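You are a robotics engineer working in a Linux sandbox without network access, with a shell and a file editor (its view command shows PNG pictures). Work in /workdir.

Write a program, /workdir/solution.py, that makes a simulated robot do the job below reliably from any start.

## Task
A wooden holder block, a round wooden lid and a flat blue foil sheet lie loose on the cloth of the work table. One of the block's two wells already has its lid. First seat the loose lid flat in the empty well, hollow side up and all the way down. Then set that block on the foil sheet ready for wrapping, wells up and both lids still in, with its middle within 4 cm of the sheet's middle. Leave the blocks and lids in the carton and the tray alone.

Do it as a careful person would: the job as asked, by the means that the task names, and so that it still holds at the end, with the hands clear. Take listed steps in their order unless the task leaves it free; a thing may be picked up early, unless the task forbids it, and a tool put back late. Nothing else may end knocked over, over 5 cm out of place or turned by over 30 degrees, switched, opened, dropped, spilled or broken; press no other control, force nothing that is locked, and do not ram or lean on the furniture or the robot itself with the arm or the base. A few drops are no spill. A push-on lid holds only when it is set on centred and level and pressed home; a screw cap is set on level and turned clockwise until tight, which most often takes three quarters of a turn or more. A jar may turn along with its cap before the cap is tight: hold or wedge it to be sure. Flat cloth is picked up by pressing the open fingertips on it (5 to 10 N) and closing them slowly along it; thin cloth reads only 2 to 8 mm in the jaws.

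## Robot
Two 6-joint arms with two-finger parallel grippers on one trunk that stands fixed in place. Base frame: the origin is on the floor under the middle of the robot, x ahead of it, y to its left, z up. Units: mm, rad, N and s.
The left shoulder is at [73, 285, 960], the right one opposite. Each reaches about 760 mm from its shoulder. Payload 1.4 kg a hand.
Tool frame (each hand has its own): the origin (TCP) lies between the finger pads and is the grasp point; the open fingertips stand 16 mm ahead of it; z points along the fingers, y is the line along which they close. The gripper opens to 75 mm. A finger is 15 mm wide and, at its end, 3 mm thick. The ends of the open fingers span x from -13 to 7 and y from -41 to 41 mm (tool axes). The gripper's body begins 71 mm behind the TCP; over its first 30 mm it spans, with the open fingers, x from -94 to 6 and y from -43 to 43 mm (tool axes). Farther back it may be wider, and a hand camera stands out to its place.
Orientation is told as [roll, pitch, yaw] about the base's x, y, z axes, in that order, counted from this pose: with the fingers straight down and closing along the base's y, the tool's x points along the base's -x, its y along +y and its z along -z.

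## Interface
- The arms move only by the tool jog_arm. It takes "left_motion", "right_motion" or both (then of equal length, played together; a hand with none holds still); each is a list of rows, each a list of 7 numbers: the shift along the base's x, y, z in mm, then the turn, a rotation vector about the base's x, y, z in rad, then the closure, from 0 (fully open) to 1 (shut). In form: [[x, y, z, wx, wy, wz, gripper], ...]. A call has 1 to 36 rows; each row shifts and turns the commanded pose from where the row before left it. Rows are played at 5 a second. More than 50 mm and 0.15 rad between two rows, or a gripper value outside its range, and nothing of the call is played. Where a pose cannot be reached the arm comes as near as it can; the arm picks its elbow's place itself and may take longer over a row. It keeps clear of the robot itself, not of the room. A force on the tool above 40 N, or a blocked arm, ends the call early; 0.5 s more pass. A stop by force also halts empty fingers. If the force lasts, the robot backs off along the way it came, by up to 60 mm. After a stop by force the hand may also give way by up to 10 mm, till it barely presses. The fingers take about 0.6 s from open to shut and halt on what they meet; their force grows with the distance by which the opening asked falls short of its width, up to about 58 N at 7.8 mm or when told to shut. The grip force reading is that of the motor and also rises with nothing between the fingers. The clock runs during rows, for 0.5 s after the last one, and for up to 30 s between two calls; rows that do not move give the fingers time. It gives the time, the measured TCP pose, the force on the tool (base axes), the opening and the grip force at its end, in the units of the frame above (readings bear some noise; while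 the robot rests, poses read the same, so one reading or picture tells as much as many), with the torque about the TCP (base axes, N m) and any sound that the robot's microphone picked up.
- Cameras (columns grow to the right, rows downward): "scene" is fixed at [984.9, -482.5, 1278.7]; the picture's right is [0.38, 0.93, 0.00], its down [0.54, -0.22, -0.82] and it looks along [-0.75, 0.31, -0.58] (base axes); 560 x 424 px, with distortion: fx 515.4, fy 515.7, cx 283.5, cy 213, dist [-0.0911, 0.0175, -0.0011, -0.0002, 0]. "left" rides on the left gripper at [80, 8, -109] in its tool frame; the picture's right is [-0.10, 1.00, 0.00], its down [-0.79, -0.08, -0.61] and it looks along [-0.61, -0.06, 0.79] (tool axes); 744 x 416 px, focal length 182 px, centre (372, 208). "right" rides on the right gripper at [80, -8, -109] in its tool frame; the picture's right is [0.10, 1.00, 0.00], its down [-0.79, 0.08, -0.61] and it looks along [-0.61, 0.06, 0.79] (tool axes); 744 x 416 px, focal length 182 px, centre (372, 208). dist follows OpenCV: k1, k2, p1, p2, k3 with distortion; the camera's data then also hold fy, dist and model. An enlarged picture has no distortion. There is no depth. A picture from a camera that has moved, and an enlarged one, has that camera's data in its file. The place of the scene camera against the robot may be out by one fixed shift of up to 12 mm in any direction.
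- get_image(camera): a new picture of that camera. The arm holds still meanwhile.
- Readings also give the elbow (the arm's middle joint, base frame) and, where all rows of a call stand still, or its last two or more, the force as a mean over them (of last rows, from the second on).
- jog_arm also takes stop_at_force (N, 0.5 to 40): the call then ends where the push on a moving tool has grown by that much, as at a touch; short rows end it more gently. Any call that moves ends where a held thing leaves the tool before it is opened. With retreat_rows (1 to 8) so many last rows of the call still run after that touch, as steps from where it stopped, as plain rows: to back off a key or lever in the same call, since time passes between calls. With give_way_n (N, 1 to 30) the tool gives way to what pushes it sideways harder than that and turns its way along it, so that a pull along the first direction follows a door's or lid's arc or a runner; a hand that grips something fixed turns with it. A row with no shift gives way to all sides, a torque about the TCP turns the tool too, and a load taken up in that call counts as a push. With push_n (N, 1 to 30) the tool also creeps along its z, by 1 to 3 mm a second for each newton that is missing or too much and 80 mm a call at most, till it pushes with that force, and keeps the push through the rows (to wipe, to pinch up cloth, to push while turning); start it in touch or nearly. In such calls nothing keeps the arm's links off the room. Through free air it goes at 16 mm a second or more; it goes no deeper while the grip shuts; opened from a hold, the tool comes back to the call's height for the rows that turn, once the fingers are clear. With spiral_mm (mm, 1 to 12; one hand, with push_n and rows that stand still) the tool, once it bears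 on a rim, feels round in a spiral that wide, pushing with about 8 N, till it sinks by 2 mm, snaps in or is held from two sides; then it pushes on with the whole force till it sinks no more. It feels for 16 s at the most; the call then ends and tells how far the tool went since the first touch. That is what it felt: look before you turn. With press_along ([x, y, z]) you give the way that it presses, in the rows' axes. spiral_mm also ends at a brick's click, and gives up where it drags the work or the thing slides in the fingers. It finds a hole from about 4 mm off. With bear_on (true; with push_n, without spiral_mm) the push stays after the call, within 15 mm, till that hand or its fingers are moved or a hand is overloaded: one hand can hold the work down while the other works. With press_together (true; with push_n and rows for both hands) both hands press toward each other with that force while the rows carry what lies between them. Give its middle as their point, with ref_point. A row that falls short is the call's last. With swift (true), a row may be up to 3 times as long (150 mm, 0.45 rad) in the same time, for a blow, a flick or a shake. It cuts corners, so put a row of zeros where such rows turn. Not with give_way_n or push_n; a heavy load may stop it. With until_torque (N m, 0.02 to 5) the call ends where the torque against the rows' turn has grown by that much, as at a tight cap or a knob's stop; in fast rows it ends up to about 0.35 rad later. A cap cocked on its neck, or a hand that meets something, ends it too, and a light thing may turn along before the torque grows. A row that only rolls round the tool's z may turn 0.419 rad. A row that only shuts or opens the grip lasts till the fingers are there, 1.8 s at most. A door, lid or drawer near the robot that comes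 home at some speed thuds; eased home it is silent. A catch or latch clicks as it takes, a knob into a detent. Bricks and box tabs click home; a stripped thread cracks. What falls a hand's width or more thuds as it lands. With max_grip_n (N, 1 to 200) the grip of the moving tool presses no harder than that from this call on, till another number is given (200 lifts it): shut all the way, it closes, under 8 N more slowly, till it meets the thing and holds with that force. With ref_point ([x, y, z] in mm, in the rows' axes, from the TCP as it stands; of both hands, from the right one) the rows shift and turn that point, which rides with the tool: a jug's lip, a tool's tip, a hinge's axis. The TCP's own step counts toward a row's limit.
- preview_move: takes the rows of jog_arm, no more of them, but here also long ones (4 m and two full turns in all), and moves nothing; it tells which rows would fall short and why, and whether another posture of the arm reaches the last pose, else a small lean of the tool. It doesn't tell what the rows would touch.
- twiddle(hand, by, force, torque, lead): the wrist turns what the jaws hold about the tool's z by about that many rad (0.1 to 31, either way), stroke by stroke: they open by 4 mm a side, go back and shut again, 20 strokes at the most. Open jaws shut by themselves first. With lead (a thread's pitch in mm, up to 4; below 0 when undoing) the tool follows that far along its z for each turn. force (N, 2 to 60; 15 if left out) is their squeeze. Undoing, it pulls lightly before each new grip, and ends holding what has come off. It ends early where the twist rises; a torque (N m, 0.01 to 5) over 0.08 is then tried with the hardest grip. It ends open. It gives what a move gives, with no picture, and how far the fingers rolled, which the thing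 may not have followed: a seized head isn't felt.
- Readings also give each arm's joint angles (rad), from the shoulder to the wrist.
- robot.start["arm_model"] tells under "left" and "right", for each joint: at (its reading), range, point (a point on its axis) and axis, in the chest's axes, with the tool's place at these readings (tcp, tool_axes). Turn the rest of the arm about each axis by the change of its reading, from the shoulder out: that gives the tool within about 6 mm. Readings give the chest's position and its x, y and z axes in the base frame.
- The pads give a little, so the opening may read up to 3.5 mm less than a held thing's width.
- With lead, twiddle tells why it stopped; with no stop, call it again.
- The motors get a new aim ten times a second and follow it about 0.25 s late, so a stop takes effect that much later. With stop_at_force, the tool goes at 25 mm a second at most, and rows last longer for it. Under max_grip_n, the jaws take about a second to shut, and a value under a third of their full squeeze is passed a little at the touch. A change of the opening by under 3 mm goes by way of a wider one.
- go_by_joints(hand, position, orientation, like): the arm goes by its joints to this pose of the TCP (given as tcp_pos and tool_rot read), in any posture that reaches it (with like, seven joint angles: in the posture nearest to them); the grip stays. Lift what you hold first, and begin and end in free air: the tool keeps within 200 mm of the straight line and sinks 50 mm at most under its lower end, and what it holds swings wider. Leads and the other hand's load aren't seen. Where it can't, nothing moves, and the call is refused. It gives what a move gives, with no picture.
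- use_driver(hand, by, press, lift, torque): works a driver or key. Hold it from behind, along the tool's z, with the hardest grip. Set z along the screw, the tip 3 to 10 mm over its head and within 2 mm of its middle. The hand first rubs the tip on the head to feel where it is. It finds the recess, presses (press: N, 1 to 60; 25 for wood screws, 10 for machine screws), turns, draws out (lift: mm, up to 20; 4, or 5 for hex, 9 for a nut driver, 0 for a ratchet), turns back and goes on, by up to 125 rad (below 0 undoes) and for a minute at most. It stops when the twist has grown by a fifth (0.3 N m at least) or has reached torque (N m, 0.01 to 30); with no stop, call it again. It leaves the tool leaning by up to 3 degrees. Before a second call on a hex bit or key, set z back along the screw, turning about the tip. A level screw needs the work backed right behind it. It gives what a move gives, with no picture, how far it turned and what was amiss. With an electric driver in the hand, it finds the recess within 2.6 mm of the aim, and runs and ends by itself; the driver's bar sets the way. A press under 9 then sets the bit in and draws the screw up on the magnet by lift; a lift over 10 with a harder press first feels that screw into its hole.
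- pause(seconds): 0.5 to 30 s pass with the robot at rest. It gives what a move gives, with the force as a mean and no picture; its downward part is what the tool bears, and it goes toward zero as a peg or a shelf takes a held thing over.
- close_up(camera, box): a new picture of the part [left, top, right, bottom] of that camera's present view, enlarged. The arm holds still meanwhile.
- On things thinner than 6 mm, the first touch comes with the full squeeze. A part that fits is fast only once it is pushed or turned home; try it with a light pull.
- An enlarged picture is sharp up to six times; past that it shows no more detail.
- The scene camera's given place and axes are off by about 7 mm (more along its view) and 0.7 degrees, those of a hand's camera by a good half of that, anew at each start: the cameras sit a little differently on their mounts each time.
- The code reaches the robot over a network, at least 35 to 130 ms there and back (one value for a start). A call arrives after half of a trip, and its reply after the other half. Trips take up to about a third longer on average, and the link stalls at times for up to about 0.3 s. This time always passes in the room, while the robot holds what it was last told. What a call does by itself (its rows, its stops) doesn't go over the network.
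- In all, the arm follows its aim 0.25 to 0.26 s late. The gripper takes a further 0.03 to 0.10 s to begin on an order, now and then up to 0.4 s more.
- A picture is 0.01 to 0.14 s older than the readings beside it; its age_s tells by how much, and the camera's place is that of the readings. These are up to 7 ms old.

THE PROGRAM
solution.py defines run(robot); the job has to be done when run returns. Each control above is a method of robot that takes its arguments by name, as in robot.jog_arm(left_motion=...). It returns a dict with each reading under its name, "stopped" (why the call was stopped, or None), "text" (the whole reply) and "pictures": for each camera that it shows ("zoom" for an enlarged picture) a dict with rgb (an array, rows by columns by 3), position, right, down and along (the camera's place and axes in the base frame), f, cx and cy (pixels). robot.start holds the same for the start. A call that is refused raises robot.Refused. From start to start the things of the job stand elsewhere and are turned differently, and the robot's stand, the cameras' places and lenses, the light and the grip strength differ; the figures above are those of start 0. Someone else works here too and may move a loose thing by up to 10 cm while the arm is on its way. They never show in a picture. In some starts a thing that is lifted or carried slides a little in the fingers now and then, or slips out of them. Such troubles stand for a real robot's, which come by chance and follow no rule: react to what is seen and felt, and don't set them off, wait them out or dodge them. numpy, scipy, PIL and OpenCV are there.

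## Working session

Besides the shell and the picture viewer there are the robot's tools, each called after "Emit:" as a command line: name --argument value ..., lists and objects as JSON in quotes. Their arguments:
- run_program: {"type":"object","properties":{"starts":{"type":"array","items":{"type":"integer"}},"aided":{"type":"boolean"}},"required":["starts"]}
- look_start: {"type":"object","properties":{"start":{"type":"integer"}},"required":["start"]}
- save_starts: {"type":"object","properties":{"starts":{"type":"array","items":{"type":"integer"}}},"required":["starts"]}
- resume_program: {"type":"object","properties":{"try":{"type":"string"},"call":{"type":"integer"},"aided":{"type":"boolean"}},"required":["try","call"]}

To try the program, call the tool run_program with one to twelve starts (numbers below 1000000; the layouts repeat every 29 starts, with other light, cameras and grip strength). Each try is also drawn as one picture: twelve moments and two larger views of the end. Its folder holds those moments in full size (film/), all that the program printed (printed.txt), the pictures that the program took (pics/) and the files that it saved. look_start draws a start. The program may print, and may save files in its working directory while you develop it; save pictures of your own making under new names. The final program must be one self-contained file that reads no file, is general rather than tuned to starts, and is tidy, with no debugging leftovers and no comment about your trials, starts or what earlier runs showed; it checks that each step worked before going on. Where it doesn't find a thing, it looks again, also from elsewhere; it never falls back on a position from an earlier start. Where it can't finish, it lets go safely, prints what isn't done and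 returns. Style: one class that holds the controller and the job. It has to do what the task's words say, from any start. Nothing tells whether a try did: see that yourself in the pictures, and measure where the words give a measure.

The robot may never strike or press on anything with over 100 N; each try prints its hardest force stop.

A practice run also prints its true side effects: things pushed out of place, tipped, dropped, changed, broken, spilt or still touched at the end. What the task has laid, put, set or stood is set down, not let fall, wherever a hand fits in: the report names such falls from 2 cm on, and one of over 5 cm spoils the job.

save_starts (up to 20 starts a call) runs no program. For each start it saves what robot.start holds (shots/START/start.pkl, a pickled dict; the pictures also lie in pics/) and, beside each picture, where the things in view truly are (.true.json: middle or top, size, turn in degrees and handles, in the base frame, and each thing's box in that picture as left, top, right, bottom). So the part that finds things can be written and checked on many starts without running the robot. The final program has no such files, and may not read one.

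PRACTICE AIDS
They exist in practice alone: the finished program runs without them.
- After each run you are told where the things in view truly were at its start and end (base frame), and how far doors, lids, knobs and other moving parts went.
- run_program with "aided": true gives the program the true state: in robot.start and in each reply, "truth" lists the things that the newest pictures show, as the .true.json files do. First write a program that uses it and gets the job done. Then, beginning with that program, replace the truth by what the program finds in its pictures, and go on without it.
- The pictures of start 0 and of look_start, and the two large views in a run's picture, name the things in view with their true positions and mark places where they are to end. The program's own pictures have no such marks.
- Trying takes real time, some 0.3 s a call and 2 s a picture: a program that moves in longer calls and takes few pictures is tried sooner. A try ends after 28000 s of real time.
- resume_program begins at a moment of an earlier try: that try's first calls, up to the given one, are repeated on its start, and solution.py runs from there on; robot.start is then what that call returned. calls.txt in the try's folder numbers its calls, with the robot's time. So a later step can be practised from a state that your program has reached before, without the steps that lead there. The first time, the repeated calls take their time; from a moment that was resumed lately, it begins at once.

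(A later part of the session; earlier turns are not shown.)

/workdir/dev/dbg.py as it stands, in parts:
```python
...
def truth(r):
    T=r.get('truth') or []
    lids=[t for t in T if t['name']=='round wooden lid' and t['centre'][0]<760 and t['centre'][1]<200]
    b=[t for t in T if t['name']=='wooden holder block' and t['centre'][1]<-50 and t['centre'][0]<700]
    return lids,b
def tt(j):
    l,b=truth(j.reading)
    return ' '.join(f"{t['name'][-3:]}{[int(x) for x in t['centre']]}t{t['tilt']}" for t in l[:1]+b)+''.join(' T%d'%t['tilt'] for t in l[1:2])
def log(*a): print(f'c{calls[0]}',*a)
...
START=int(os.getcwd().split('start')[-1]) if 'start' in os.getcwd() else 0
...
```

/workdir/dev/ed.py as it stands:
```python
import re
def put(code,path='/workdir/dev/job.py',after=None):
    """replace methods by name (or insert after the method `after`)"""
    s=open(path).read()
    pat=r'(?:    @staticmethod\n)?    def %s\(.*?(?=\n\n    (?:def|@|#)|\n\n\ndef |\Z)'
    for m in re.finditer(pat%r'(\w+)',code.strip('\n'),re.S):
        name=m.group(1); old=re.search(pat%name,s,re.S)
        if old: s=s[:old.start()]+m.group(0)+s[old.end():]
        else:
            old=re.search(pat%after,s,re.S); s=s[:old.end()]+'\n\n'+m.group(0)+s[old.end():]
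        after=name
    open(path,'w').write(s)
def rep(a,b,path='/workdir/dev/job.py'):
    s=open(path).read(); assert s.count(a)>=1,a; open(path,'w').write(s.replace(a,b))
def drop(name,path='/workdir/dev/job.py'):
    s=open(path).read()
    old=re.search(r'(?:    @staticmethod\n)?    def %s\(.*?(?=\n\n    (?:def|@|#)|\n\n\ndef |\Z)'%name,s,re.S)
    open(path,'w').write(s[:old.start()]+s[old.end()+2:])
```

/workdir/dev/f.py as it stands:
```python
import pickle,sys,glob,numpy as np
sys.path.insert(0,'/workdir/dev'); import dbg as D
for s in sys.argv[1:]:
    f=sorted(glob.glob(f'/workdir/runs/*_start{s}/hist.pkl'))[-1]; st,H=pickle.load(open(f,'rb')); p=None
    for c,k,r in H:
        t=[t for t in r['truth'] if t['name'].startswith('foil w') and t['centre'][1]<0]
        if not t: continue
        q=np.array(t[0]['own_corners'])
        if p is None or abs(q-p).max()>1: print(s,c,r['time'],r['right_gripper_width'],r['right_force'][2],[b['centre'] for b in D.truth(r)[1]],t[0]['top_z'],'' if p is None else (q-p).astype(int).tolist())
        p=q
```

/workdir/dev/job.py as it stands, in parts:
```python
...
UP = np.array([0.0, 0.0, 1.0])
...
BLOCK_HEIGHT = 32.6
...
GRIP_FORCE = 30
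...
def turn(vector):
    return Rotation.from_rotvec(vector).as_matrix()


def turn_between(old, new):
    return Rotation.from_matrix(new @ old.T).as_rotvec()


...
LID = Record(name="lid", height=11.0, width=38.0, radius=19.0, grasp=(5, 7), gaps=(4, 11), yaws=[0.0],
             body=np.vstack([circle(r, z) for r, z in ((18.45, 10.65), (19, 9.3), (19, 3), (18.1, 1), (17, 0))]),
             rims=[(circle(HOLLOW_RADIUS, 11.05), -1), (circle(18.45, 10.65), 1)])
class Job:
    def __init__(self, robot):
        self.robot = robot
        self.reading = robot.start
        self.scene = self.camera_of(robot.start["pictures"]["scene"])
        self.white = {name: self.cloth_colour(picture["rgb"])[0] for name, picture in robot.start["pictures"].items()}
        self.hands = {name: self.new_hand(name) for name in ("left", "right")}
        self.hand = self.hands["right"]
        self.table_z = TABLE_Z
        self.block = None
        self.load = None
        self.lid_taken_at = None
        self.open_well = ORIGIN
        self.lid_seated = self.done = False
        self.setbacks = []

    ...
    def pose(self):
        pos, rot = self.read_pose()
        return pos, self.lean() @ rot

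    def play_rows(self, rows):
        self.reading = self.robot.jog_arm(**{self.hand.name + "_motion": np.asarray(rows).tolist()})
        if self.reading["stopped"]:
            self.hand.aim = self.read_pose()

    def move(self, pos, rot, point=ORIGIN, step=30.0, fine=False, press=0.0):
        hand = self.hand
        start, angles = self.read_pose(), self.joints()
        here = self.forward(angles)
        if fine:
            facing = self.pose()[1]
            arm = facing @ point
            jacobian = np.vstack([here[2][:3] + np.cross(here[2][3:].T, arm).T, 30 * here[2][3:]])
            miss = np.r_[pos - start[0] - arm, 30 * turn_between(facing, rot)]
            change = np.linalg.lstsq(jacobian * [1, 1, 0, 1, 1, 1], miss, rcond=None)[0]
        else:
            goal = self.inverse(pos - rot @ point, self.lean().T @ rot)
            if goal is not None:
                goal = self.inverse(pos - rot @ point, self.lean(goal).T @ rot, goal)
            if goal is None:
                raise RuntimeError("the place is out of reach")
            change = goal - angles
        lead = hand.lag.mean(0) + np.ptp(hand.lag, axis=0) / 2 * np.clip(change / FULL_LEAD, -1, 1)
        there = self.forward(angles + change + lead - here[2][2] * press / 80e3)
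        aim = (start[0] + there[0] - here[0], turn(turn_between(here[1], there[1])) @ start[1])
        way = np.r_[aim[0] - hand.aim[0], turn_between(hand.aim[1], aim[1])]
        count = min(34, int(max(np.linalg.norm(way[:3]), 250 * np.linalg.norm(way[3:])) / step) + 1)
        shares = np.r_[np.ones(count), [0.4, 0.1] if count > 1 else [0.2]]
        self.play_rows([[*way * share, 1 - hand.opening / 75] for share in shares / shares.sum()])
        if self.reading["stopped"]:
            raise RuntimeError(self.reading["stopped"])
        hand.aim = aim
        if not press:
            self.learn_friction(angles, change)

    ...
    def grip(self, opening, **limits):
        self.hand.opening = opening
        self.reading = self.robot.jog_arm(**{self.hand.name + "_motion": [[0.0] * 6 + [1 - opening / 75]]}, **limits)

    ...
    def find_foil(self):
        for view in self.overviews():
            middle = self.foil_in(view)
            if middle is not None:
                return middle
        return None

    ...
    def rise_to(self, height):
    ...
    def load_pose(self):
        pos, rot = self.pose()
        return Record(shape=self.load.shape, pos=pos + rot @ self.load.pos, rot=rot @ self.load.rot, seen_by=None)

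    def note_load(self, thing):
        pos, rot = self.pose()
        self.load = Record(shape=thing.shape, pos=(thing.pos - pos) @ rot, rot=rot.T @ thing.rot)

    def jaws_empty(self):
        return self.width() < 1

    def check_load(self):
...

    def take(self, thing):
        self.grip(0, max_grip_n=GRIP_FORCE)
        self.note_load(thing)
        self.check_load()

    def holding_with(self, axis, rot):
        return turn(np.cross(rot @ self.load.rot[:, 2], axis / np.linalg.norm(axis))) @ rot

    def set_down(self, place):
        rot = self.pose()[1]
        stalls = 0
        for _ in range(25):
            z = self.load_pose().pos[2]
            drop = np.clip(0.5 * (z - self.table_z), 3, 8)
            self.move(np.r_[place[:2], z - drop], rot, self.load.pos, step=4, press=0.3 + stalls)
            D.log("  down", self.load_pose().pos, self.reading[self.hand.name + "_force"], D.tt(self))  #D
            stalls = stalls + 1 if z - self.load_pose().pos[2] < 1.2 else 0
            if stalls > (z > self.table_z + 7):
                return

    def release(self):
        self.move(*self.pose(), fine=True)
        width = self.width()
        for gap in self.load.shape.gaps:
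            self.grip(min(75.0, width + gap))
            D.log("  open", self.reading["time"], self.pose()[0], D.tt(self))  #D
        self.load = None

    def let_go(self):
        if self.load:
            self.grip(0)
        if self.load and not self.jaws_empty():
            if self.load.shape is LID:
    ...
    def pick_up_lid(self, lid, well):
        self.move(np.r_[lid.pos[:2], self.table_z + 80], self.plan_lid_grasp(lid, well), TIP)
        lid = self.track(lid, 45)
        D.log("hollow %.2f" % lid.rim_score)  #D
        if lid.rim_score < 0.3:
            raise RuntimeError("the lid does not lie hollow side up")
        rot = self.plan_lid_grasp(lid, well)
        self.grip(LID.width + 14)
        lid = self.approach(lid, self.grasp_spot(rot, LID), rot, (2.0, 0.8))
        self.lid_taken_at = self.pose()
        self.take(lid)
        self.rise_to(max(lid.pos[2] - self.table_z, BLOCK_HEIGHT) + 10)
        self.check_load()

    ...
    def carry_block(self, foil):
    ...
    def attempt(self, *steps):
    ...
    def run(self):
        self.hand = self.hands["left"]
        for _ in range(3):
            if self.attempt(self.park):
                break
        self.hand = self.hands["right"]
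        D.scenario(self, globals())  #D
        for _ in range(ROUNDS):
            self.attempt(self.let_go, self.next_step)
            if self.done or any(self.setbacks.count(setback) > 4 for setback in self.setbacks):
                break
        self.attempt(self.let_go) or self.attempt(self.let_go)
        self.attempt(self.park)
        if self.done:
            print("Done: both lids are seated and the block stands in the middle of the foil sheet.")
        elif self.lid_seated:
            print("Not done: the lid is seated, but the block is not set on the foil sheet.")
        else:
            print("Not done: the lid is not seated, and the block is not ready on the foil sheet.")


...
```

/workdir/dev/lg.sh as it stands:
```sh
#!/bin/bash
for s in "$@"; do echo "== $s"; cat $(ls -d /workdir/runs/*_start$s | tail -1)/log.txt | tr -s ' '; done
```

Emit:
run_program --starts '[1,3,4,5,7]' --aided true

```text
start 1: the program ran to its end; ended at 119 s after 132 calls; force stops 0; side effects: none; picture: runs/040_start1/film.png
truly, at the start (base frame, mm): round wooden lid middle [444.0, -108.0, 725.0], turned 3.0 degrees; block top [515.0, -229.0, 735.0], turned -90.0 degrees; wooden holder block middle [515.0, -250.0, 736.0], turned -90.0 degrees; foil wrapping sheet middle [465.0, -440.0, 721.0], its own corners [[380.0, -355.0, 720.0], [391.0, -531.0, 722.0], [549.0, -525.0, 720.0], [540.0, -346.0, 720.0]], 100% lying open; long unfinished wooden box middle [695.0, 450.0, 749.0], turned -90.0 degrees; round wooden lid middle [515.0, -272.0, 740.0], turned -90.0 degrees; wooden holder block middle [685.0, 225.0, 741.0], turned -82.0 degrees; foil wrapping sheet middle [460.0, 700.0, 721.0], its own corners [[388.0, 795.0, 721.0],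 [374.0, 616.0, 720.0], [534.0, 605.0, 720.0], [545.0, 783.0, 721.0]], 100% lying open; square unfinished wooden box middle [778.0, 408.0, 806.0], turned -90.0 degrees; low unfinished wooden box middle [774.0, 508.0, 806.0], turned -90.0 degrees; wooden holder block middle [783.0, 311.0, 741.0], turned -178.0 degrees; wooden holder block middle [774.0, 265.0, 741.0], turned -179.0 degrees
truly, at the end (base frame, mm): round wooden lid middle [476.0, -413.0, 741.0], turned -16.0 degrees; block top [477.0, -413.0, 735.0], turned -91.0 degrees; wooden holder block middle [477.0, -435.0, 737.0], turned -91.0 degrees; foil wrapping sheet middle [467.0, -436.0, 723.0], its own corners [[389.0, -352.0, 744.0], [393.0, -527.0, 721.0], [552.0, -518.0, 720.0], [537.0, -343.0, 720.0]], 96% lying open; round wooden lid middle [476.0, -456.0, 741.0], turned -91.0 degrees; tape strip middle [636.0, -535.0, 786.0], turned -91.0 degrees
truly, parts that move: tape roll turns from 0 (shut) to 360 (open) degrees: 0 at the start, 0 to 0 on the way, 0 at the end; gift box lid turns from 0 (shut) to 100 (open) degrees: -0 at the start, -0 to -0 on the way, -0 at the end; near storage box clip turns from 0 (shut) to 70 (open) degrees: 0 at the start, 0 to 0 on the way, 0 at the end
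scen lid [ 572. -235.  722.] c 48|Done: both lids are seated and the block stands in the middle of the f calls 132 t 119.4

start 3: the program ran to its end; ended at 141 s after 155 calls; force stops 0; side effects: none; picture: runs/040_start3/film.png
truly, at the start (base frame, mm): round wooden lid middle [548.0, -64.0, 725.0], turned -22.0 degrees; block top [515.0, -229.0, 735.0], turned -90.0 degrees; wooden holder block middle [515.0, -250.0, 736.0], turned -90.0 degrees; foil wrapping sheet middle [465.0, -440.0, 721.0], its own corners [[380.0, -355.0, 720.0], [391.0, -531.0, 722.0], [549.0, -525.0, 720.0], [540.0, -346.0, 720.0]], 100% lying open; round wooden lid middle [515.0, -272.0, 740.0], turned -90.0 degrees; tape strip middle [636.0, -535.0, 786.0], turned -91.0 degrees; tape strip middle [635.0, -586.0, 786.0], turned -91.0 degrees; tape roll middle [710.0, -562.0, 782.0], turned to 0.0 degrees (shut 0.0, open 360.0); foil wrapping sheet middle [460.0, 700.0, 721.0], its own corners [[388.0, 795.0, 721.0], [375.0, 616.0, 720.0], [534.0, 605.0, 720.0], [545.0, 783.0, 721.0]], 100% lying open
truly, at the end (base frame, mm): round wooden lid middle [465.0, -419.0, 741.0], turned -55.0 degrees; block top [464.0, -418.0, 735.0], turned -91.0 degrees; wooden holder block middle [464.0, -440.0, 737.0], turned -91.0 degrees; foil wrapping sheet middle [465.0, -440.0, 721.0], its own corners [[380.0, -355.0, 720.0], [391.0, -532.0, 721.0], [550.0, -525.0, 720.0], [540.0, -346.0, 720.0]], 100% lying open; round wooden lid middle [464.0, -462.0, 741.0], turned -91.0 degrees; tape strip middle [636.0, -535.0, 786.0], turned -91.0 degrees
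truly, parts that move: tape roll turns from 0 (shut) to 360 (open) degrees: 0 at the start, 0 to 0 on the way, 0 at the end; gift box lid turns from 0 (shut) to 100 (open) degrees: -0 at the start, -0 to -0 on the way, -0 at the end
scen lid [ 464. -230.  717.] c 42|Setback: stopped in row 8 (right hand): the held thing left the tool; |Done: both lids are seated and the block stands in the middle of the f calls 155 t 140.6

start 4: the program ran to its end; ended at 124 s after 128 calls; force stops 0; side effects: none; picture: runs/040_start4/film.png
truly, at the start (base frame, mm): round wooden lid middle [587.0, -125.0, 725.0], turned -35.0 degrees; block top [565.0, -229.0, 735.0], turned -90.0 degrees; wooden holder block middle [565.0, -250.0, 736.0], turned -90.0 degrees; foil wrapping sheet middle [515.0, -440.0, 721.0], its own corners [[430.0, -355.0, 720.0], [441.0, -531.0, 722.0], [599.0, -525.0, 720.0], [590.0, -346.0, 720.0]], 100% lying open; round wooden lid middle [565.0, -272.0, 740.0], turned -90.0 degrees
truly, at the end (base frame, mm): round wooden lid middle [520.0, -412.0, 741.0], turned -60.0 degrees; block top [520.0, -412.0, 735.0], turned -92.0 degrees; wooden holder block middle [519.0, -433.0, 737.0], turned -92.0 degrees; foil wrapping sheet middle [515.0, -440.0, 721.0], its own corners [[431.0, -355.0, 720.0], [441.0, -532.0, 721.0], [600.0, -525.0, 720.0], [590.0, -346.0, 720.0]], 100% lying open; round wooden lid middle [518.0, -455.0, 741.0], turned -93.0 degrees
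truly, parts that move: tape roll turns from 0 (shut) to 360 (open) degrees: 0 at the start, 0 to 0 on the way, 0 at the end; gift box lid turns from 0 (shut) to 100 (open) degrees: -0 at the start, -0 to -0 on the way, -0 at the end; near storage box clip turns from 0 (shut) to 70 (open) degrees: 0 at the start, 0 to 0 on the way, 0 at the end
scen lid [ 502. -267.  724.] c 41|Setback: the lid is no longer where it was seen|Done: both lids are seated and the block stands in the middle of the f calls 128 t 123.5

start 5: the program ran to its end; ended at 114 s after 118 calls; force stops 0; side effects: none; picture: runs/040_start5/film.png
truly, at the start (base frame, mm): round wooden lid middle [448.0, -63.0, 725.0], turned -159.0 degrees; block top [515.0, -279.0, 735.0], turned -90.0 degrees; wooden holder block middle [515.0, -300.0, 736.0], turned -90.0 degrees; foil wrapping sheet middle [465.0, -490.0, 721.0], its own corners [[380.0, -405.0, 720.0], [391.0, -581.0, 722.0], [549.0, -575.0, 720.0], [540.0, -396.0, 720.0]], 100% lying open; long unfinished wooden box middle [695.0, 400.0, 749.0], turned -90.0 degrees; foil wrapping sheet middle [460.0, 650.0, 721.0], its own corners [[388.0, 745.0, 721.0], [374.0, 566.0, 720.0], [534.0, 555.0, 720.0], [545.0, 733.0, 721.0]], 100% lying open; round wooden lid middle [515.0, -322.0, 740.0], turned -90.0 degrees; wooden holder block middle [685.0, 175.0, 741.0], turned -82.0 degrees; square unfinished wooden box middle [778.0, 358.0, 806.0], turned -90.0 degrees; low unfinished wooden box middle [774.0, 458.0, 806.0], turned -90.0 degrees; square unfinished wooden box middle [778.0, 358.0, 751.0], turned -90.0 degrees; low unfinished wooden box middle [774.0, 458.0, 751.0], turned -90.0 degrees; wooden holder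 block middle [783.0, 261.0, 741.0], turned -178.0 degrees; wooden holder block middle [774.0, 215.0, 741.0], turned -179.0 degrees
truly, at the end (base frame, mm): round wooden lid middle [468.0, -470.0, 741.0], turned 170.0 degrees; block top [468.0, -470.0, 735.0], turned -93.0 degrees; wooden holder block middle [466.0, -492.0, 737.0], turned -93.0 degrees; foil wrapping sheet middle [465.0, -490.0, 721.0], its own corners [[380.0, -405.0, 720.0], [391.0, -582.0, 721.0], [550.0, -575.0, 720.0], [540.0, -396.0, 720.0]], 100% lying open; round wooden lid middle [466.0, -513.0, 741.0], turned -92.0 degrees; foil wrapping sheet middle [460.0, 650.0, 721.0], its own corners [[388.0, 745.0, 721.0], [374.0, 566.0, 720.0], [534.0, 555.0, 720.0], [545.0, 733.0, 721.0]], 100% lying open
truly, parts that move: tape roll turns from 0 (shut) to 360 (open) degrees: 0 at the start, 0 to 0 on the way, 0 at the end; gift box lid turns from 0 (shut) to 100 (open) degrees: -0 at the start, -0 to -0 on the way, -0 at the end; near storage box clip turns from 0 (shut) to 70 (open) degrees: 0 at the start, 0 to 0 on the way, 0 at the end
scen lid [ 507. -216.  719.] c 43|Done: both lids are seated and the block stands in the middle of the f calls 118 t 113.9

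start 7: the program ran to its end; ended at 125 s after 132 calls; force stops 0; side effects: none; picture: runs/040_start7/film.png
truly, at the start (base frame, mm): round wooden lid middle [384.0, -189.0, 725.0], turned 140.0 degrees; block top [465.0, -179.0, 735.0], turned -90.0 degrees; wooden holder block middle [465.0, -200.0, 736.0], turned -90.0 degrees; foil wrapping sheet middle [415.0, -390.0, 721.0], its own corners [[330.0, -305.0, 720.0], [341.0, -481.0, 722.0], [499.0, -475.0, 720.0], [490.0, -296.0, 720.0]], 100% lying open; round wooden lid middle [465.0, -222.0, 740.0], turned -90.0 degrees; tape strip middle [586.0, -485.0, 786.0], turned -91.0 degrees; tape strip middle [586.0, -536.0, 786.0], turned -91.0 degrees
truly, at the end (base frame, mm): round wooden lid middle [426.0, -369.0, 741.0], turned 131.0 degrees; block top [426.0, -370.0, 735.0], turned -90.0 degrees; wooden holder block middle [426.0, -391.0, 737.0], turned -90.0 degrees; foil wrapping sheet middle [415.0, -390.0, 721.0], its own corners [[330.0, -305.0, 720.0], [341.0, -482.0, 721.0], [500.0, -475.0, 720.0], [490.0, -296.0, 720.0]], 100% lying open; round wooden lid middle [426.0, -412.0, 741.0], turned -91.0 degrees; tape strip middle [586.0, -485.0, 786.0], turned -91.0 degrees; tape strip middle [586.0, -536.0, 786.0], turned -91.0 degrees; tape roll middle [660.0, -511.0, 782.0], turned to 0.0 degrees (shut 0.0, open 360.0)
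truly, parts that move: tape roll turns from 0 (shut) to 360 (open) degrees: 0 at the start, 0 to 0 on the way, 0 at the end; gift box lid turns from 0 (shut) to 100 (open) degrees: -0 at the start, -0 to -0 on the way, -0 at the end; near storage box clip turns from 0 (shut) to 70 (open) degrees: 0 at the start, 0 to 0 on the way, 0 at the end
scen lid [ 406. -168.  720.] c 43|Setback: the lid is no longer where it was seen|Done: both lids are seated and the block stands in the middle of the f calls 132 t 125.2
```

```bash
cd /workdir && rm dev/SCEN; python3 dev/f.py 1; dev/lg.sh 1 | cut -c1-150 | grep -v "open \|lid?" | tail -12;  for s in 4 7; do dev/lg.sh $s | cut -c1-150 | grep -v "open \|lid?" | grep -B8 -A2 Setback; done
```

```text
1 1 2.0 75.0 -0.1 [[515.0, -250.0, 736.0]] 727.0 
1 121 107.9 2.5 3.1 [[477.0, -433.0, 737.0]] 741.0 [[5, 1, 18], [1, 3, -1], [0, 2, 0], [0, 1, 0]]
1 122 108.8 2.5 1.0 [[477.0, -434.0, 737.0]] 748.0 [[3, 0, 9], [1, 2, 0], [1, 3, 0], [-1, 1, 0]]
1 123 110.2 11.5 0.0 [[477.0, -435.0, 737.0]] 748.0 [[1, 2, -3], [1, 0, 0], [1, 2, 0], [-2, 1, 0]]
c113 pinched [-5.6 0. 28.1] lid[516, -229, 741]t0 ock[516, -250, 737]t0 T0
c115 load [ 5.8 -0. 42.7] [ 0.4 -0. ] 0.81 2.5
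c116 over [ 476.5 -434.5 739.6] lid[476, -408, 757]t0 ock[476, -430, 754]t0 T0
c117 foil scene [ 477. -435.3] [159.4 178.1]
c118 load [ 6. 0. 42.4] [-0. -0.1] 0.86 2.5
c119 down [ 474.5 -436.6 729. ] [-3.9, 2.3, 0.5] lid[475, -410, 747]t0 ock[475, -432, 743]t0 T0
c120 down [ 474.5 -435.6 722.6] [-4.2, 1.4, 0.5] lid[474, -410, 741]t0 ock[475, -432, 737]t0 T0
c121 down [ 476.5 -436.9 721.8] [-0.1, -0.6, 3.1] lid[476, -412, 741]t0 ock[477, -433, 737]t0 T0
c123 set lid[476, -413, 741]t0 ock[477, -435, 737]t0 T0
c128 block [ 476.3 -439.8 723.3] [-0.1 -0.1] 0.88 seen [ 476.5 -436.9 721.8] lid[476, -413, 741]t0 ock[477, -435, 737]t0 T0
c129 foil scene [ 475.2 -432.8] [164.7 172. ]
Done: both lids are seated and the block stands in the middle of the foil sheet.
c41 SCENARIO lid [ 502.4 -266.9 723.5] lid[502, -267, 725]t0 ock[565, -250, 736]t0 T0
scen lid [ 502. -267. 724.] c 41
c43 search block scene [ 566. -248. 723.5] 0.84
c44 found [ 566.1 -249.6 723.5] 0.97
c47 block [ 565.4 -247. 725. ] [ 0. -0.1] 0.96 seen [ 566.1 -249.6 723.5] lid[502, -267, 725]t0 ock[565, -250, 736]t0 T0
c48 search lid scene [ 500. -266. 724.7] 0.76
c49 found [ 501.6 -265.5 724.2] 0.81
c49 plan tilt 0.45 swing 0.00
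Setback: the lid is no longer where it was seen
c51 lid[459, -190, 725]t0 ock[565, -250, 736]t0 T0
c55 block [ 565. -246.7 724.6] [ 0. -0.2] 0.97 seen [ 565.4 -247. 725. ] lid[459, -190, 725]t0 ock[565, -250, 736]t0 T0
c46 found [ 464.3 -199.5 720. ] 0.99
c49 block [ 464.5 -199. 719.6] [ 0.1 -0.1] 0.93 seen [ 464.3 -199.5 720. ] lid[407, -169, 725]t0 ock[465, -200, 736]t0 T0
c50 search lid scene [ 406. -170. 719.6] 0.65
c51 found [ 406.6 -168.3 719. ] 0.60
c51 plan tilt 0.25 swing 0.00
c53 hollow 0.98
c53 plan tilt 0.25 swing -0.00
c55 miss [ -8.4 0.9 -73.5] 1.00
Setback: the lid is no longer where it was seen
c57 lid[344, -167, 725]t0 ock[465, -200, 736]t0 T0
c62 block [ 464.8 -201.1 719.7] [ 0. -0.1] 0.94 seen [ 464.5 -199. 719.6] lid[344, -167, 725]t0 ock[465, -200, 736]t0 T0
```

View /workdir/runs/040_start1/film.png

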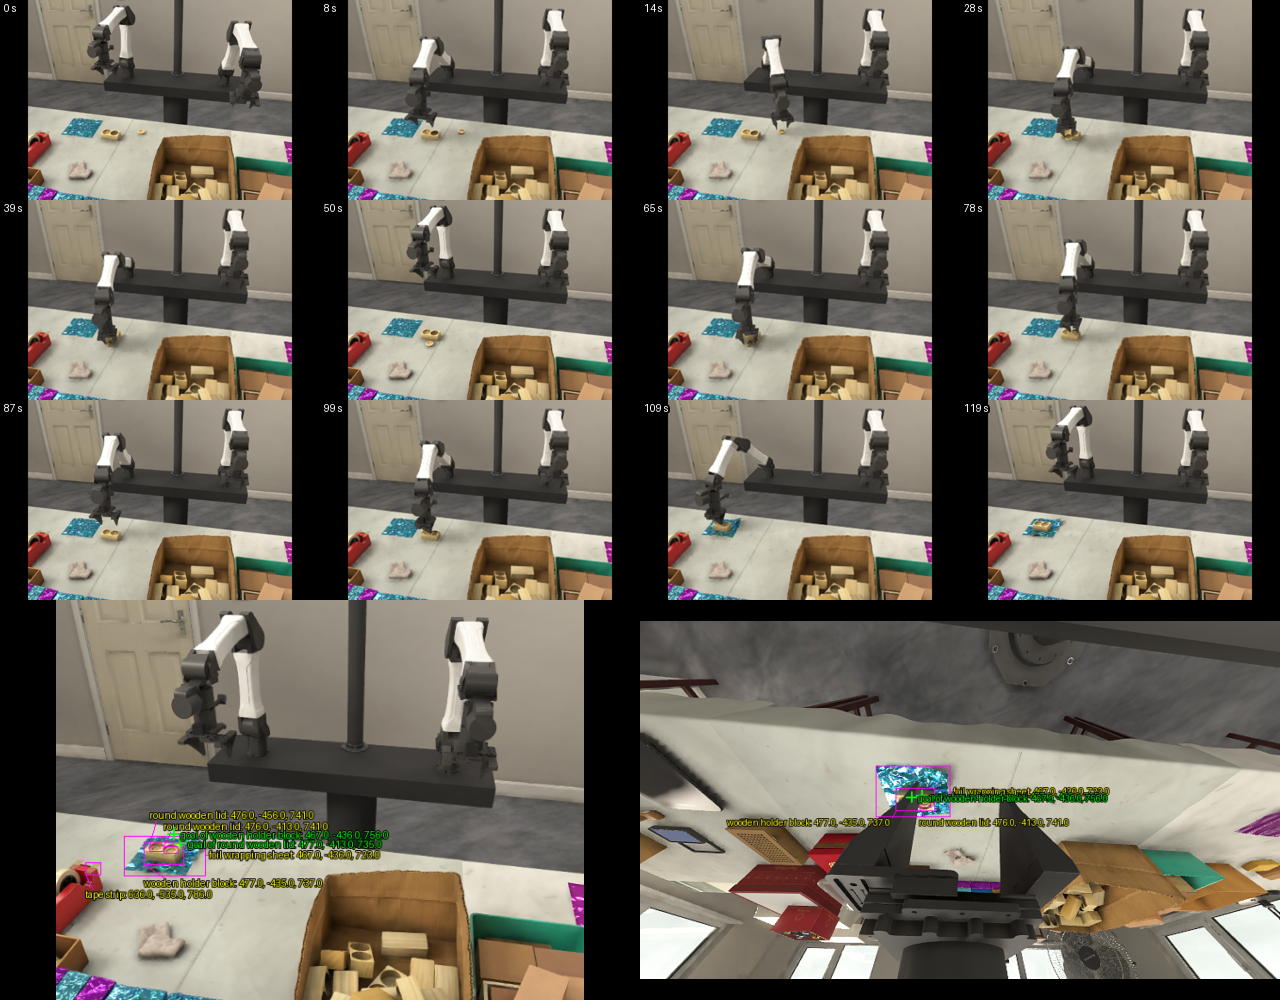

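```bash
cd /workdir && cat > dev/s1.py <<'E'
import pickle,sys,glob,re,numpy as np
sys.path.insert(0,'/workdir/dev'); import dbg as D
for f in sorted(glob.glob('/workdir/runs/0[34]*/hist.pkl')):
    if int(f.split('/')[-2][:3])<34: continue
    st,H=pickle.load(open(f,'rb')); L=open(f.replace('hist.pkl','log.txt')).read().split('\n')
    pin=[int(l.split()[0][1:]) for l in L if ' pinched' in l]
    if not pin: continue
    R={c:r for c,k,r in H}
    p=R[pin[-1]-1]['right_tcp_pos']
    dn=[int(l.split()[0][1:]) for l in L if ' down' in l and int(l.split()[0][1:])>pin[-1]]
    def foil(r):
        t=[t for t in r['truth'] if t['name'].startswith('foil w') and t['centre'][1]<0]
        return np.array(t[0]['own_corners']) if t else np.full((4,3),np.nan)
    print(f.split('/')[-2],[ (round(R[c]['right_tcp_pos'][2]-p[2],1), int(D.truth(R[c])[1][0]['centre'][2]), int(np.abs(foil(R[c])-foil(R[dn[0]])).max())) for c in dn], np.abs(foil(H[-1][2])-foil(R[dn[0]])).max())
E
python3 dev/s1.py
```

```text
034_start11 [(8.8, 746, 0), (1.7, 739, 1), (-0.3, 737, 1), (-0.4, 737, 1)] 5.0
034_start13 [(5.5, 742, 0), (-0.2, 737, 2), (-1.4, 737, 2)] 2.0
034_start17 [(6.6, 743, 0), (2.6, 739, 1), (0.7, 737, 1), (0.3, 737, 1)] 1.0
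034_start24 [(9.2, 745, 0), (4.6, 741, 1), (0.8, 737, 1), (0.4, 737, 4)] 14.0
035_start0 [(3.1, 741, 0), (-0.5, 737, 1), (-1.3, 737, 1)] 1.0
035_start101 [(8.7, 742, 0), (4.9, 738, 0), (3.6, 737, 1), (4.3, 737, 1)] 1.0
035_start21 [(6.0, 742, 0), (0.5, 737, 1), (0.1, 737, 2)] 1.0
035_start22 [(5.0, 742, 0), (4.1, 741, 1)] 1.0
035_start27 [(4.9, 743, 0), (-0.8, 737, 1), (-0.9, 737, 1)] 2.0
035_start9 [(3.6, 740, 0), (0.0, 737, 2), (-0.2, 737, 2)] 2.0
036_start25 [(0.8, 739, 0), (-1.0, 737, 1), (-0.6, 737, 1)] 1.0
037_start27 [(1.8, 739, 0), (-0.6, 737, 1), (-0.3, 737, 1)] 1.0
038_start14 [(4.8, 741, 0), (3.1, 740, 1), (0.3, 737, 1), (0.1, 737, 1)] 2.0
038_start16 [(7.1, 743, 0), (2.5, 738, 1), (1.0, 737, 1), (1.7, 738, 1)] 1.0
038_start20 [(3.8, 741, 0), (-0.2, 737, 1), (-0.6, 737, 1)] 1.0
038_start25 [(5.7, 744, 0), (-0.9, 737, 1), (-1.7, 737, 1)] 1.0
039_start0 [(3.8, 742, 0), (-1.1, 737, 1), (-1.4, 737, 1)] 1.0
039_start13 [(6.6, 748, 0), (-1.1, 741, 1), (-4.5, 737, 1), (-4.9, 737, 1)] 1.0
039_start2 [(2.5, 739, 0), (0.3, 737, 2), (-0.3, 737, 3)] 4.0
039_start28 [(1.8, 738, 0), (1.5, 737, 1)] 1.0
039_start6 [(6.5, 744, 0), (0.5, 737, 1), (-0.3, 737, 13)] 14.0
040_start1 [(6.4, 743, 0), (0.0, 737, 1), (-0.8, 737, 18)] 24.0
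040_start3 [(3.0, 739, 0), (0.9, 737, 1), (0.5, 737, 1)] 1.0
040_start4 [(3.7, 740, 0), (-0.1, 737, 1), (-0.4, 736, 1)] 1.0
040_start5 [(13.7, 750, 0), (6.6, 743, 1), (2.3, 739, 1), (0.7, 737, 1), (0.2, 737, 1)] 1.0
040_start7 [(5.6, 742, 0), (0.9, 737, 1), (-0.2, 737, 2)] 1.0
```

```bash
cd /workdir && cat > dev/e11.py <<'E'
from ed import *
rep('''        aim = (start[0] + there[0] - here[0], turn(turn_between(here[1], there[1])) @ start[1])
        way = np.r_[aim[0] - hand.aim[0], turn_between(hand.aim[1], aim[1])]
        count = min(34, int(max(np.linalg.norm(way[:3]), 250 * np.linalg.norm(way[3:])) / step) + 1)
        shares = np.r_[np.ones(count), [0.4, 0.1] if count > 1 else [0.2]]
        self.play_rows([[*way * share, 1 - hand.opening / 75] for share in shares / shares.sum()])
        if self.reading["stopped"]:
            raise RuntimeError(self.reading["stopped"])
        hand.aim = aim
''','''        self.steer(start[0] + there[0] - here[0], turn(turn_between(here[1], there[1])) @ start[1], step)
''')
put('''
    def steer(self, pos, rot, step):
        hand = self.hand
        way = np.r_[pos - hand.aim[0], turn_between(hand.aim[1], rot)]
        count = min(34, int(max(np.linalg.norm(way[:3]), 250 * np.linalg.norm(way[3:])) / step) + 1)
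        shares = np.r_[np.ones(count), [0.4, 0.1] if count > 1 else [0.2]]
        self.play_rows([[*way * share, 1 - hand.opening / 75] for share in shares / shares.sum()])
        if self.reading["stopped"]:
            raise RuntimeError(self.reading["stopped"])
        hand.aim = pos, rot
''',after='play_rows')
put('''
    def take(self, thing):
        self.grip(0, max_grip_n=GRIP_FORCE)
        self.note_load(thing)
        self.taken_from = thing.pos, self.pose()[1]
        self.check_load()
        self.taken_from = self.load_pose().pos, self.pose()[1]

    def set_down(self, place):
        level = self.taken_from[0][2]
        self.move(np.r_[place[:2], level + 7], self.pose()[1], self.load.pos, step=4)
        expected = height = self.load_pose().pos[2] - level
        while 1.5 < height < expected + 10:
            drop = np.clip(height - 1.5, 1.2, 4)
            self.steer(self.hand.aim[0] - UP * drop, self.hand.aim[1], step=4)
            expected, height = expected - drop, self.load_pose().pos[2] - level
            D.log("  down %.1f %.1f" % (height, expected), self.load_pose().pos, self.reading[self.hand.name + "_force"], D.tt(self))  #D

    def let_go(self):
        if self.load:
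            self.grip(0)
        if self.load and not self.jaws_empty():
            if self.load.shape is LID:
                self.rise_to(BLOCK_HEIGHT + 10)
                pos, rot = self.taken_from
                self.move(pos + UP * (BLOCK_HEIGHT + 10), rot, self.load.pos, step=20)
            self.set_down(self.load_pose().pos)
            self.release()
        self.load = None
        self.rise_to(80)
        self.grip(75)
''')
rep("        self.lid_taken_at = self.pose()\n","")
rep("self.lid_taken_at = None","self.taken_from = None")
rep("        self.attempt(self.let_go) or self.attempt(self.let_go)\n","        D.again(self, globals())  #D\n        self.attempt(self.let_go) or self.attempt(self.let_go)\n")
E
PYTHONPATH=dev python3 dev/e11.py; cat >> dev/dbg.py <<'E'
def corners(r):
    t=[t for t in r.get('truth') or [] if t['name'].startswith('foil w') and t['centre'][1]<0]
    return np.array(t[0]['own_corners']) if t else np.full((4,3),np.nan)
def again(j,G):
    if not os.path.exists('/workdir/dev/AGAIN'): return
    g=np.random.default_rng(START); out=[np.abs(corners(j.reading)-corners(j.robot.start)).max()]
    for i in range(int(open('/workdir/dev/AGAIN').read())):
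        c=corners(j.reading)
        def step():
            f=j.find_foil()+[*g.uniform(-7,7,2),0]; j.carry_block(f)
        j.attempt(step); j.attempt(j.let_go,j.inspect_block)
        out.append(np.abs(corners(j.reading)-c).max())
    print('foil',np.array(out))
E
echo 6 > dev/AGAIN; cp dev/job.py solution.py
```

```text
(no output)
```

Emit:
run_program --starts '[1,24,11,6,22]' --aided true

```text
start 1: the program ran to its end; ended at 221 s after 268 calls; force stops 0; side effects: none; picture: runs/041_start1/film.png
truly, at the start (base frame, mm): round wooden lid middle [444.0, -108.0, 725.0], turned 3.0 degrees; block top [515.0, -229.0, 735.0], turned -90.0 degrees; wooden holder block middle [515.0, -250.0, 736.0], turned -90.0 degrees; foil wrapping sheet middle [465.0, -440.0, 721.0], its own corners [[380.0, -355.0, 720.0], [391.0, -531.0, 722.0], [549.0, -525.0, 720.0], [540.0, -346.0, 720.0]], 100% lying open; long unfinished wooden box middle [695.0, 450.0, 749.0], turned -90.0 degrees; round wooden lid middle [515.0, -272.0, 740.0], turned -90.0 degrees; wooden holder block middle [685.0, 225.0, 741.0], turned -82.0 degrees; foil wrapping sheet middle [460.0, 700.0, 721.0], its own corners [[388.0, 795.0, 721.0], [374.0, 616.0, 720.0], [534.0, 605.0, 720.0], [545.0, 783.0, 721.0]], 100% lying open; square unfinished wooden box middle [778.0, 408.0, 806.0], turned -90.0 degrees; low unfinished wooden box middle [774.0, 508.0, 806.0], turned -90.0 degrees; wooden holder block middle [783.0, 311.0, 741.0], turned -178.0 degrees; wooden holder block middle [774.0, 265.0, 741.0], turned -179.0 degrees
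truly, at the end (base frame, mm): round wooden lid middle [480.0, -411.0, 741.0], turned -15.0 degrees; block top [479.0, -411.0, 735.0], turned -92.0 degrees; wooden holder block middle [478.0, -432.0, 737.0], turned -92.0 degrees; foil wrapping sheet middle [465.0, -440.0, 721.0], its own corners [[380.0, -355.0, 720.0], [390.0, -532.0, 721.0], [549.0, -526.0, 720.0], [540.0, -346.0, 720.0]], 100% lying open; round wooden lid middle [478.0, -454.0, 741.0], turned -92.0 degrees; tape strip middle [636.0, -535.0, 786.0], turned -91.0 degrees
truly, parts that move: tape roll turns from 0 (shut) to 360 (open) degrees: 0 at the start, 0 to 0 on the way, 0 at the end; gift box lid turns from 0 (shut) to 100 (open) degrees: -0 at the start, -0 to -0 on the way, -0 at the end; near storage box clip turns from 0 (shut) to 70 (open) degrees: 0 at the start, 0 to 0 on the way, 0 at the end
foil [1. 1. 0. 0. 0. 0. 1.]|Done: both lids are seated and the block stands in the middle of the f calls 268 t 221.4

start 24: the program ran to its end; ended at 237 s after 275 calls; force stops 0; side effects: none; picture: runs/041_start24/film.png
truly, at the start (base frame, mm): round wooden lid middle [409.0, -168.0, 725.0], turned -176.0 degrees; block top [465.0, -229.0, 735.0], turned -90.0 degrees; wooden holder block middle [465.0, -250.0, 736.0], turned -90.0 degrees; foil wrapping sheet middle [415.0, -440.0, 721.0], its own corners [[330.0, -355.0, 720.0], [341.0, -531.0, 722.0], [499.0, -525.0, 720.0], [490.0, -346.0, 720.0]], 100% lying open; round wooden lid middle [465.0, -272.0, 740.0], turned -90.0 degrees; tape strip middle [586.0, -535.0, 786.0], turned -91.0 degrees; tape strip middle [586.0, -586.0, 786.0], turned -91.0 degrees; tape roll middle [660.0, -561.0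, 782.0], turned to 0.0 degrees (shut 0.0, open 360.0); tape dispenser middle [666.0, -562.0, 756.0], turned -91.0 degrees
truly, at the end (base frame, mm): round wooden lid middle [422.0, -412.0, 741.0], turned 168.0 degrees; block top [422.0, -412.0, 735.0], turned -92.0 degrees; wooden holder block middle [422.0, -433.0, 737.0], turned -92.0 degrees; foil wrapping sheet middle [415.0, -440.0, 721.0], its own corners [[331.0, -354.0, 720.0], [341.0, -532.0, 721.0], [500.0, -525.0, 720.0], [490.0, -346.0, 720.0]], 100% lying open; round wooden lid middle [421.0, -455.0, 741.0], turned -92.0 degrees; tape strip middle [586.0, -535.0, 786.0], turned -91.0 degrees; tape strip middle [586.0, -586.0, 786.0], turned -91.0 degrees
truly, parts that move: tape roll turns from 0 (shut) to 360 (open) degrees: 0 at the start, 0 to 0 on the way, 0 at the end; gift box lid turns from 0 (shut) to 100 (open) degrees: -0 at the start, -0 to -0 on the way, -0 at the end; near storage box clip turns from 0 (shut) to 70 (open) degrees: 0 at the start, 0 to 0 on the way, 0 at the end
foil [1. 1. 1. 0. 0. 0. 0.]|Done: both lids are seated and the block stands in the middle of the f calls 275 t 237.0

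start 11: the program ran to its end; ended at 238 s after 288 calls; force stops 0; side effects: none; picture: runs/041_start11/film.png
truly, at the start (base frame, mm): round wooden lid middle [552.0, -72.0, 725.0], turned 51.0 degrees; block top [565.0, -279.0, 735.0], turned -90.0 degrees; wooden holder block middle [565.0, -300.0, 736.0], turned -90.0 degrees; foil wrapping sheet middle [515.0, -490.0, 721.0], its own corners [[430.0, -405.0, 720.0], [441.0, -581.0, 722.0], [599.0, -575.0, 720.0], [590.0, -396.0, 720.0]], 100% lying open; round wooden lid middle [565.0, -322.0, 740.0], turned -90.0 degrees; foil wrapping sheet middle [510.0, 650.0, 721.0], its own corners [[438.0, 745.0, 721.0], [425.0, 566.0, 720.0], [584.0, 555.0, 720.0], [595.0, 733.0, 721.0]], 100% lying open
truly, at the end (base frame, mm): round wooden lid middle [511.0, -466.0, 741.0], turned 27.0 degrees; block top [511.0, -466.0, 735.0], turned -94.0 degrees; wooden holder block middle [510.0, -487.0, 737.0], turned -94.0 degrees; foil wrapping sheet middle [515.0, -490.0, 721.0], its own corners [[431.0, -404.0, 720.0], [439.0, -582.0, 722.0], [599.0, -576.0, 720.0], [590.0, -397.0, 720.0]], 100% lying open; round wooden lid middle [508.0, -508.0, 741.0], turned -91.0 degrees
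truly, parts that move: tape roll turns from 0 (shut) to 360 (open) degrees: 0 at the start, 0 to 0 on the way, 0 at the end; gift box lid turns from 0 (shut) to 100 (open) degrees: -0 at the start, -0 to -0 on the way, -0 at the end; near storage box clip turns from 0 (shut) to 70 (open) degrees: 0 at the start, 0 to 0 on the way, 0 at the end
Setback: the place is out of reach|foil [1. 1. 1. 0. 1. 1. 0.]|Done: both lids are seated and the block stands in the middle of the f calls 288 t 237.7

start 6: the program ran to its end; ended at 247 s after 288 calls; force stops 0; side effects: none; picture: runs/041_start6/film.png
truly, at the start (base frame, mm): round wooden lid middle [525.0, -44.0, 725.0], turned -20.0 degrees; block top [565.0, -279.0, 735.0], turned -90.0 degrees; wooden holder block middle [565.0, -300.0, 736.0], turned -90.0 degrees; foil wrapping sheet middle [515.0, -490.0, 721.0], its own corners [[430.0, -405.0, 720.0], [441.0, -581.0, 722.0], [599.0, -575.0, 720.0], [590.0, -396.0, 720.0]], 100% lying open; foil wrapping sheet middle [510.0, 650.0, 721.0], its own corners [[438.0, 745.0, 721.0], [425.0, 566.0, 720.0], [584.0, 555.0, 720.0], [595.0, 733.0, 721.0]], 100% lying open; round wooden lid middle [565.0, -322.0, 740.0], turned -90.0 degrees; long unfinished wooden box middle [745.0, 400.0, 749.0], turned -90.0 degrees; wooden holder block middle [735.0, 175.0, 741.0], turned -82.0 degrees; square unfinished wooden box middle [828.0, 358.0, 806.0], turned -90.0 degrees; low unfinished wooden box middle [824.0, 458.0, 806.0], turned -90.0 degrees
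truly, at the end (base frame, mm): round wooden lid middle [505.0, -467.0, 741.0], turned -42.0 degrees; block top [505.0, -467.0, 735.0], turned -90.0 degrees; wooden holder block middle [506.0, -489.0, 737.0], turned -90.0 degrees; foil wrapping sheet middle [514.0, -490.0, 721.0], its own corners [[429.0, -405.0, 720.0], [440.0, -582.0, 721.0], [599.0, -575.0, 720.0], [589.0, -396.0, 720.0]], 100% lying open; round wooden lid middle [506.0, -511.0, 741.0], turned -89.0 degrees
truly, parts that move: tape roll turns from 0 (shut) to 360 (open) degrees: 0 at the start, 0 to 0 on the way, 0 at the end; gift box lid turns from 0 (shut) to 100 (open) degrees: -0 at the start, -0 to -0 on the way, -0 at the end; near storage box clip turns from 0 (shut) to 70 (open) degrees: 0 at the start, 0 to 0 on the way, 0 at the end
Setback: stopped in row 8 (right hand): the held thing left the tool; |Setback: the block is not in the fingers|Setback: stopped in row 2 (right hand): the held thing left the tool; |Setback: the block is not in the fingers|foil [1. 1. 1. 1. 0. 1. 1.]|Done: both lids are seated and the block stands in the middle of the f calls 288 t 246.8

start 22: the program ran to its end; ended at 231 s after 273 calls; force stops 0; side effects: none; picture: runs/041_start22/film.png
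truly, at the start (base frame, mm): round wooden lid middle [474.0, -94.0, 725.0], turned 59.0 degrees; block top [565.0, -229.0, 735.0], turned -90.0 degrees; wooden holder block middle [565.0, -250.0, 736.0], turned -90.0 degrees; foil wrapping sheet middle [515.0, -440.0, 721.0], its own corners [[430.0, -355.0, 720.0], [441.0, -531.0, 722.0], [599.0, -525.0, 720.0], [590.0, -346.0, 720.0]], 100% lying open; round wooden lid middle [565.0, -272.0, 740.0], turned -90.0 degrees
truly, at the end (base frame, mm): round wooden lid middle [523.0, -419.0, 741.0], turned 34.0 degrees; block top [522.0, -419.0, 735.0], turned -95.0 degrees; wooden holder block middle [521.0, -440.0, 737.0], turned -95.0 degrees; foil wrapping sheet middle [514.0, -438.0, 721.0], its own corners [[431.0, -351.0, 720.0], [438.0, -529.0, 721.0], [597.0, -525.0, 720.0], [591.0, -346.0, 720.0]], 100% lying open; round wooden lid middle [518.0, -461.0, 741.0], turned -91.0 degrees
truly, parts that move: tape roll turns from 0 (shut) to 360 (open) degrees: 0 at the start, 0 to 0 on the way, 0 at the end; gift box lid turns from 0 (shut) to 100 (open) degrees: -0 at the start, -0 to -0 on the way, -0 at the end; near storage box clip turns from 0 (shut) to 70 (open) degrees: 0 at the start, 0 to 0 on the way, 0 at the end
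foil [1. 0. 1. 1. 1. 2. 1.]|Done: both lids are seated and the block stands in the middle of the f calls 273 t 230.5
```

```bash
cd /workdir && rm dev/AGAIN; for s in 11 6; do dev/lg.sh $s | cut -c1-150 | grep -v "open \|lid?" | grep -B7 -A2 Setback; done; for s in 1 24 11 6 22; do dev/lg.sh $s | grep -B1 " open .*ock" | grep down | awk '{print $3,$4,$(NF-1)}' | tr '\n' ';'; echo; done
```

```text
c126 miss [-0.1 0.1 -9.3] 0.84
c128 miss [ 0.5 0.9 -1.7] 0.84
c130 miss [0.2 0.1 1.1] 0.83
c132 miss [0.3 1. 0.3] 0.84
c134 load [ 2.1 -0.1 41.5] [-6. 0.8] 0.79 2.6
c134 pinched [-10.3 1. 25.9] lid[511, -473, 745]t10 ock[510, -495, 739]t6 T10
c136 load [ 2.2 -0.1 41.3] [-4.9 0.1] 0.79 2.9
Setback: the place is out of reach
c136 lid[506, -471, 748]t10 ock[505, -493, 742]t5 T8
c139 down 4.4 1.5 [ 507.1 -489.6 726.9] [2.9, -0.9, -1.6] lid[505, -471, 749]t11 ock[504, -492, 743]t5 T8
c56 miss [-0. 0.9 -1.5] 0.83
c57 miss [-0. 0.9 -9.5] 0.84
c59 miss [-1.1 0.6 0.3] 0.81
c61 load [ 6.9 0.2 42.2] [ 0.2 -0.5] 0.80 2.5
c61 pinched [-5.8 -0.3 27.6] lid[567, -279, 740]t0 ock[567, -300, 737]t0 T0
c63 load [ 6.9 0.2 42.3] [ 1.2 -0.5] 0.81 2.5
c64 STOPPED stopped in row 8 (right hand): the held thing left the tool; the commanded pose is now the measured one
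Setback: stopped in row 8 (right hand): the held thing left the tool; the commanded pose is now the measured one
c64 lid[553, -324, 740]t0 ock[554, -345, 736]t0 T0
c68 search block scene [ 552. -346. 721.3] 0.91
--
c121 miss [1.3 0.1 1.1] 0.81
c123 miss [-0.5 -0. -0. ] 0.85
c125 load [ 6.1 -0.1 43.1] [-0.7 -0. ] 0.84 2.5
c125 pinched [-6.6 -0.2 28.3] lid[520, -469, 741]t0 ock[520, -490, 737]t0 T0
c127 load [ 6.1 -0.2 43.1] [-0. -0.2] 0.84 2.5
c128 over [ 519.7 -491.4 737. ] lid[518, -468, 741]t0 ock[518, -489, 737]t0 T0
c129 foil scene [ 519.3 -491. ] [163.2 184.8]
Setback: the block is not in the fingers
c129 lid[518, -468, 741]t0 ock[518, -489, 737]t0 T0
c130 STOPPED stopped in row 1 (right hand): the held thing left the tool; the commanded pose is now the measured one
--
c239 miss [ 0.4 -0.9 -7.6] 0.89
c241 miss [ 1.1 -0.9 1. ] 0.84
c243 miss [ 0. -0.6 -0. ] 0.86
c245 load [ 7.4 0.1 43.5] [-0.3 -0.4] 0.85 2.5
c245 pinched [-5.5 -0.4 29. ] lid[516, -470, 741]t0 ock[517, -491, 737]t0 T0
c247 load [ 7.4 0.1 43.6] [ 0.4 -0.6] 0.84 2.5
c248 STOPPED stopped in row 2 (right hand): the held thing left the tool; the commanded pose is now the measured one
Setback: stopped in row 2 (right hand): the held thing left the tool; the commanded pose is now the measured one
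c248 lid[520, -473, 741]t0 ock[520, -495, 737]t0 T0
c252 search block scene [ 518. -500. 722.8] 0.86
--
c269 miss [-0.6 -0.6 -7.8] 0.87
c271 miss [ 1.7 0.9 -0.1] 0.83
c273 load [ 5.7 -0.1 43.1] [-0.4 -0.2] 0.85 2.3
c273 pinched [-6.7 -0.4 28.3] lid[521, -474, 741]t0 ock[521, -496, 737]t0 T0
c275 load [ 5.7 -0.1 43.1] [ 0.4 -0.6] 0.82 2.5
c276 over [ 508.8 -490.5 738.3] lid[505, -467, 741]t0 ock[506, -489, 737]t0 T0
c277 foil scene [ 516. -493.8] [161.8 183.5]
Setback: the block is not in the fingers
c277 lid[505, -467, 741]t0 ock[506, -489, 737]t0 T0
c278 STOPPED stopped in row 1 (right hand): the held thing left the tool; the commanded pose is now the measured one
1.3 1.5 737]t0;0.1 -0.9 738]t1;0.7 -0.9 738]t0;0.3 -2.2 737]t0;1.1 0.8 738]t1;0.9 0.3 739]t0;0.7 0.3 738]t1;
0.2 1.0 737]t1;0.0 0.5 737]t1;0.9 0.7 738]t1;1.0 1.6 738]t0;0.9 -0.2 738]t1;1.1 2.1 739]t0;0.6 -0.0 738]t0;
1.4 -5.1 737]t1;0.7 2.3 737]t0;3.0 -7.4 742]t6;-0.1 0.4 737]t1;1.4 -0.4 738]t1;1.4 1.2 738]t0;-0.2 0.3 737]t1;
1.1 0.2 737]t1;1.5 1.1 738]t1;0.4 0.3 737]t1;1.3 0.1 738]t1;
0.3 -1.8 737]t0;0.5 -1.6 737]t0;0.1 0.5 737]t0;-0.4 -1.1 737]t0;-0.6 0.3 737]t0;0.3 1.5 737]t0;1.2 0.3 738]t1;
```

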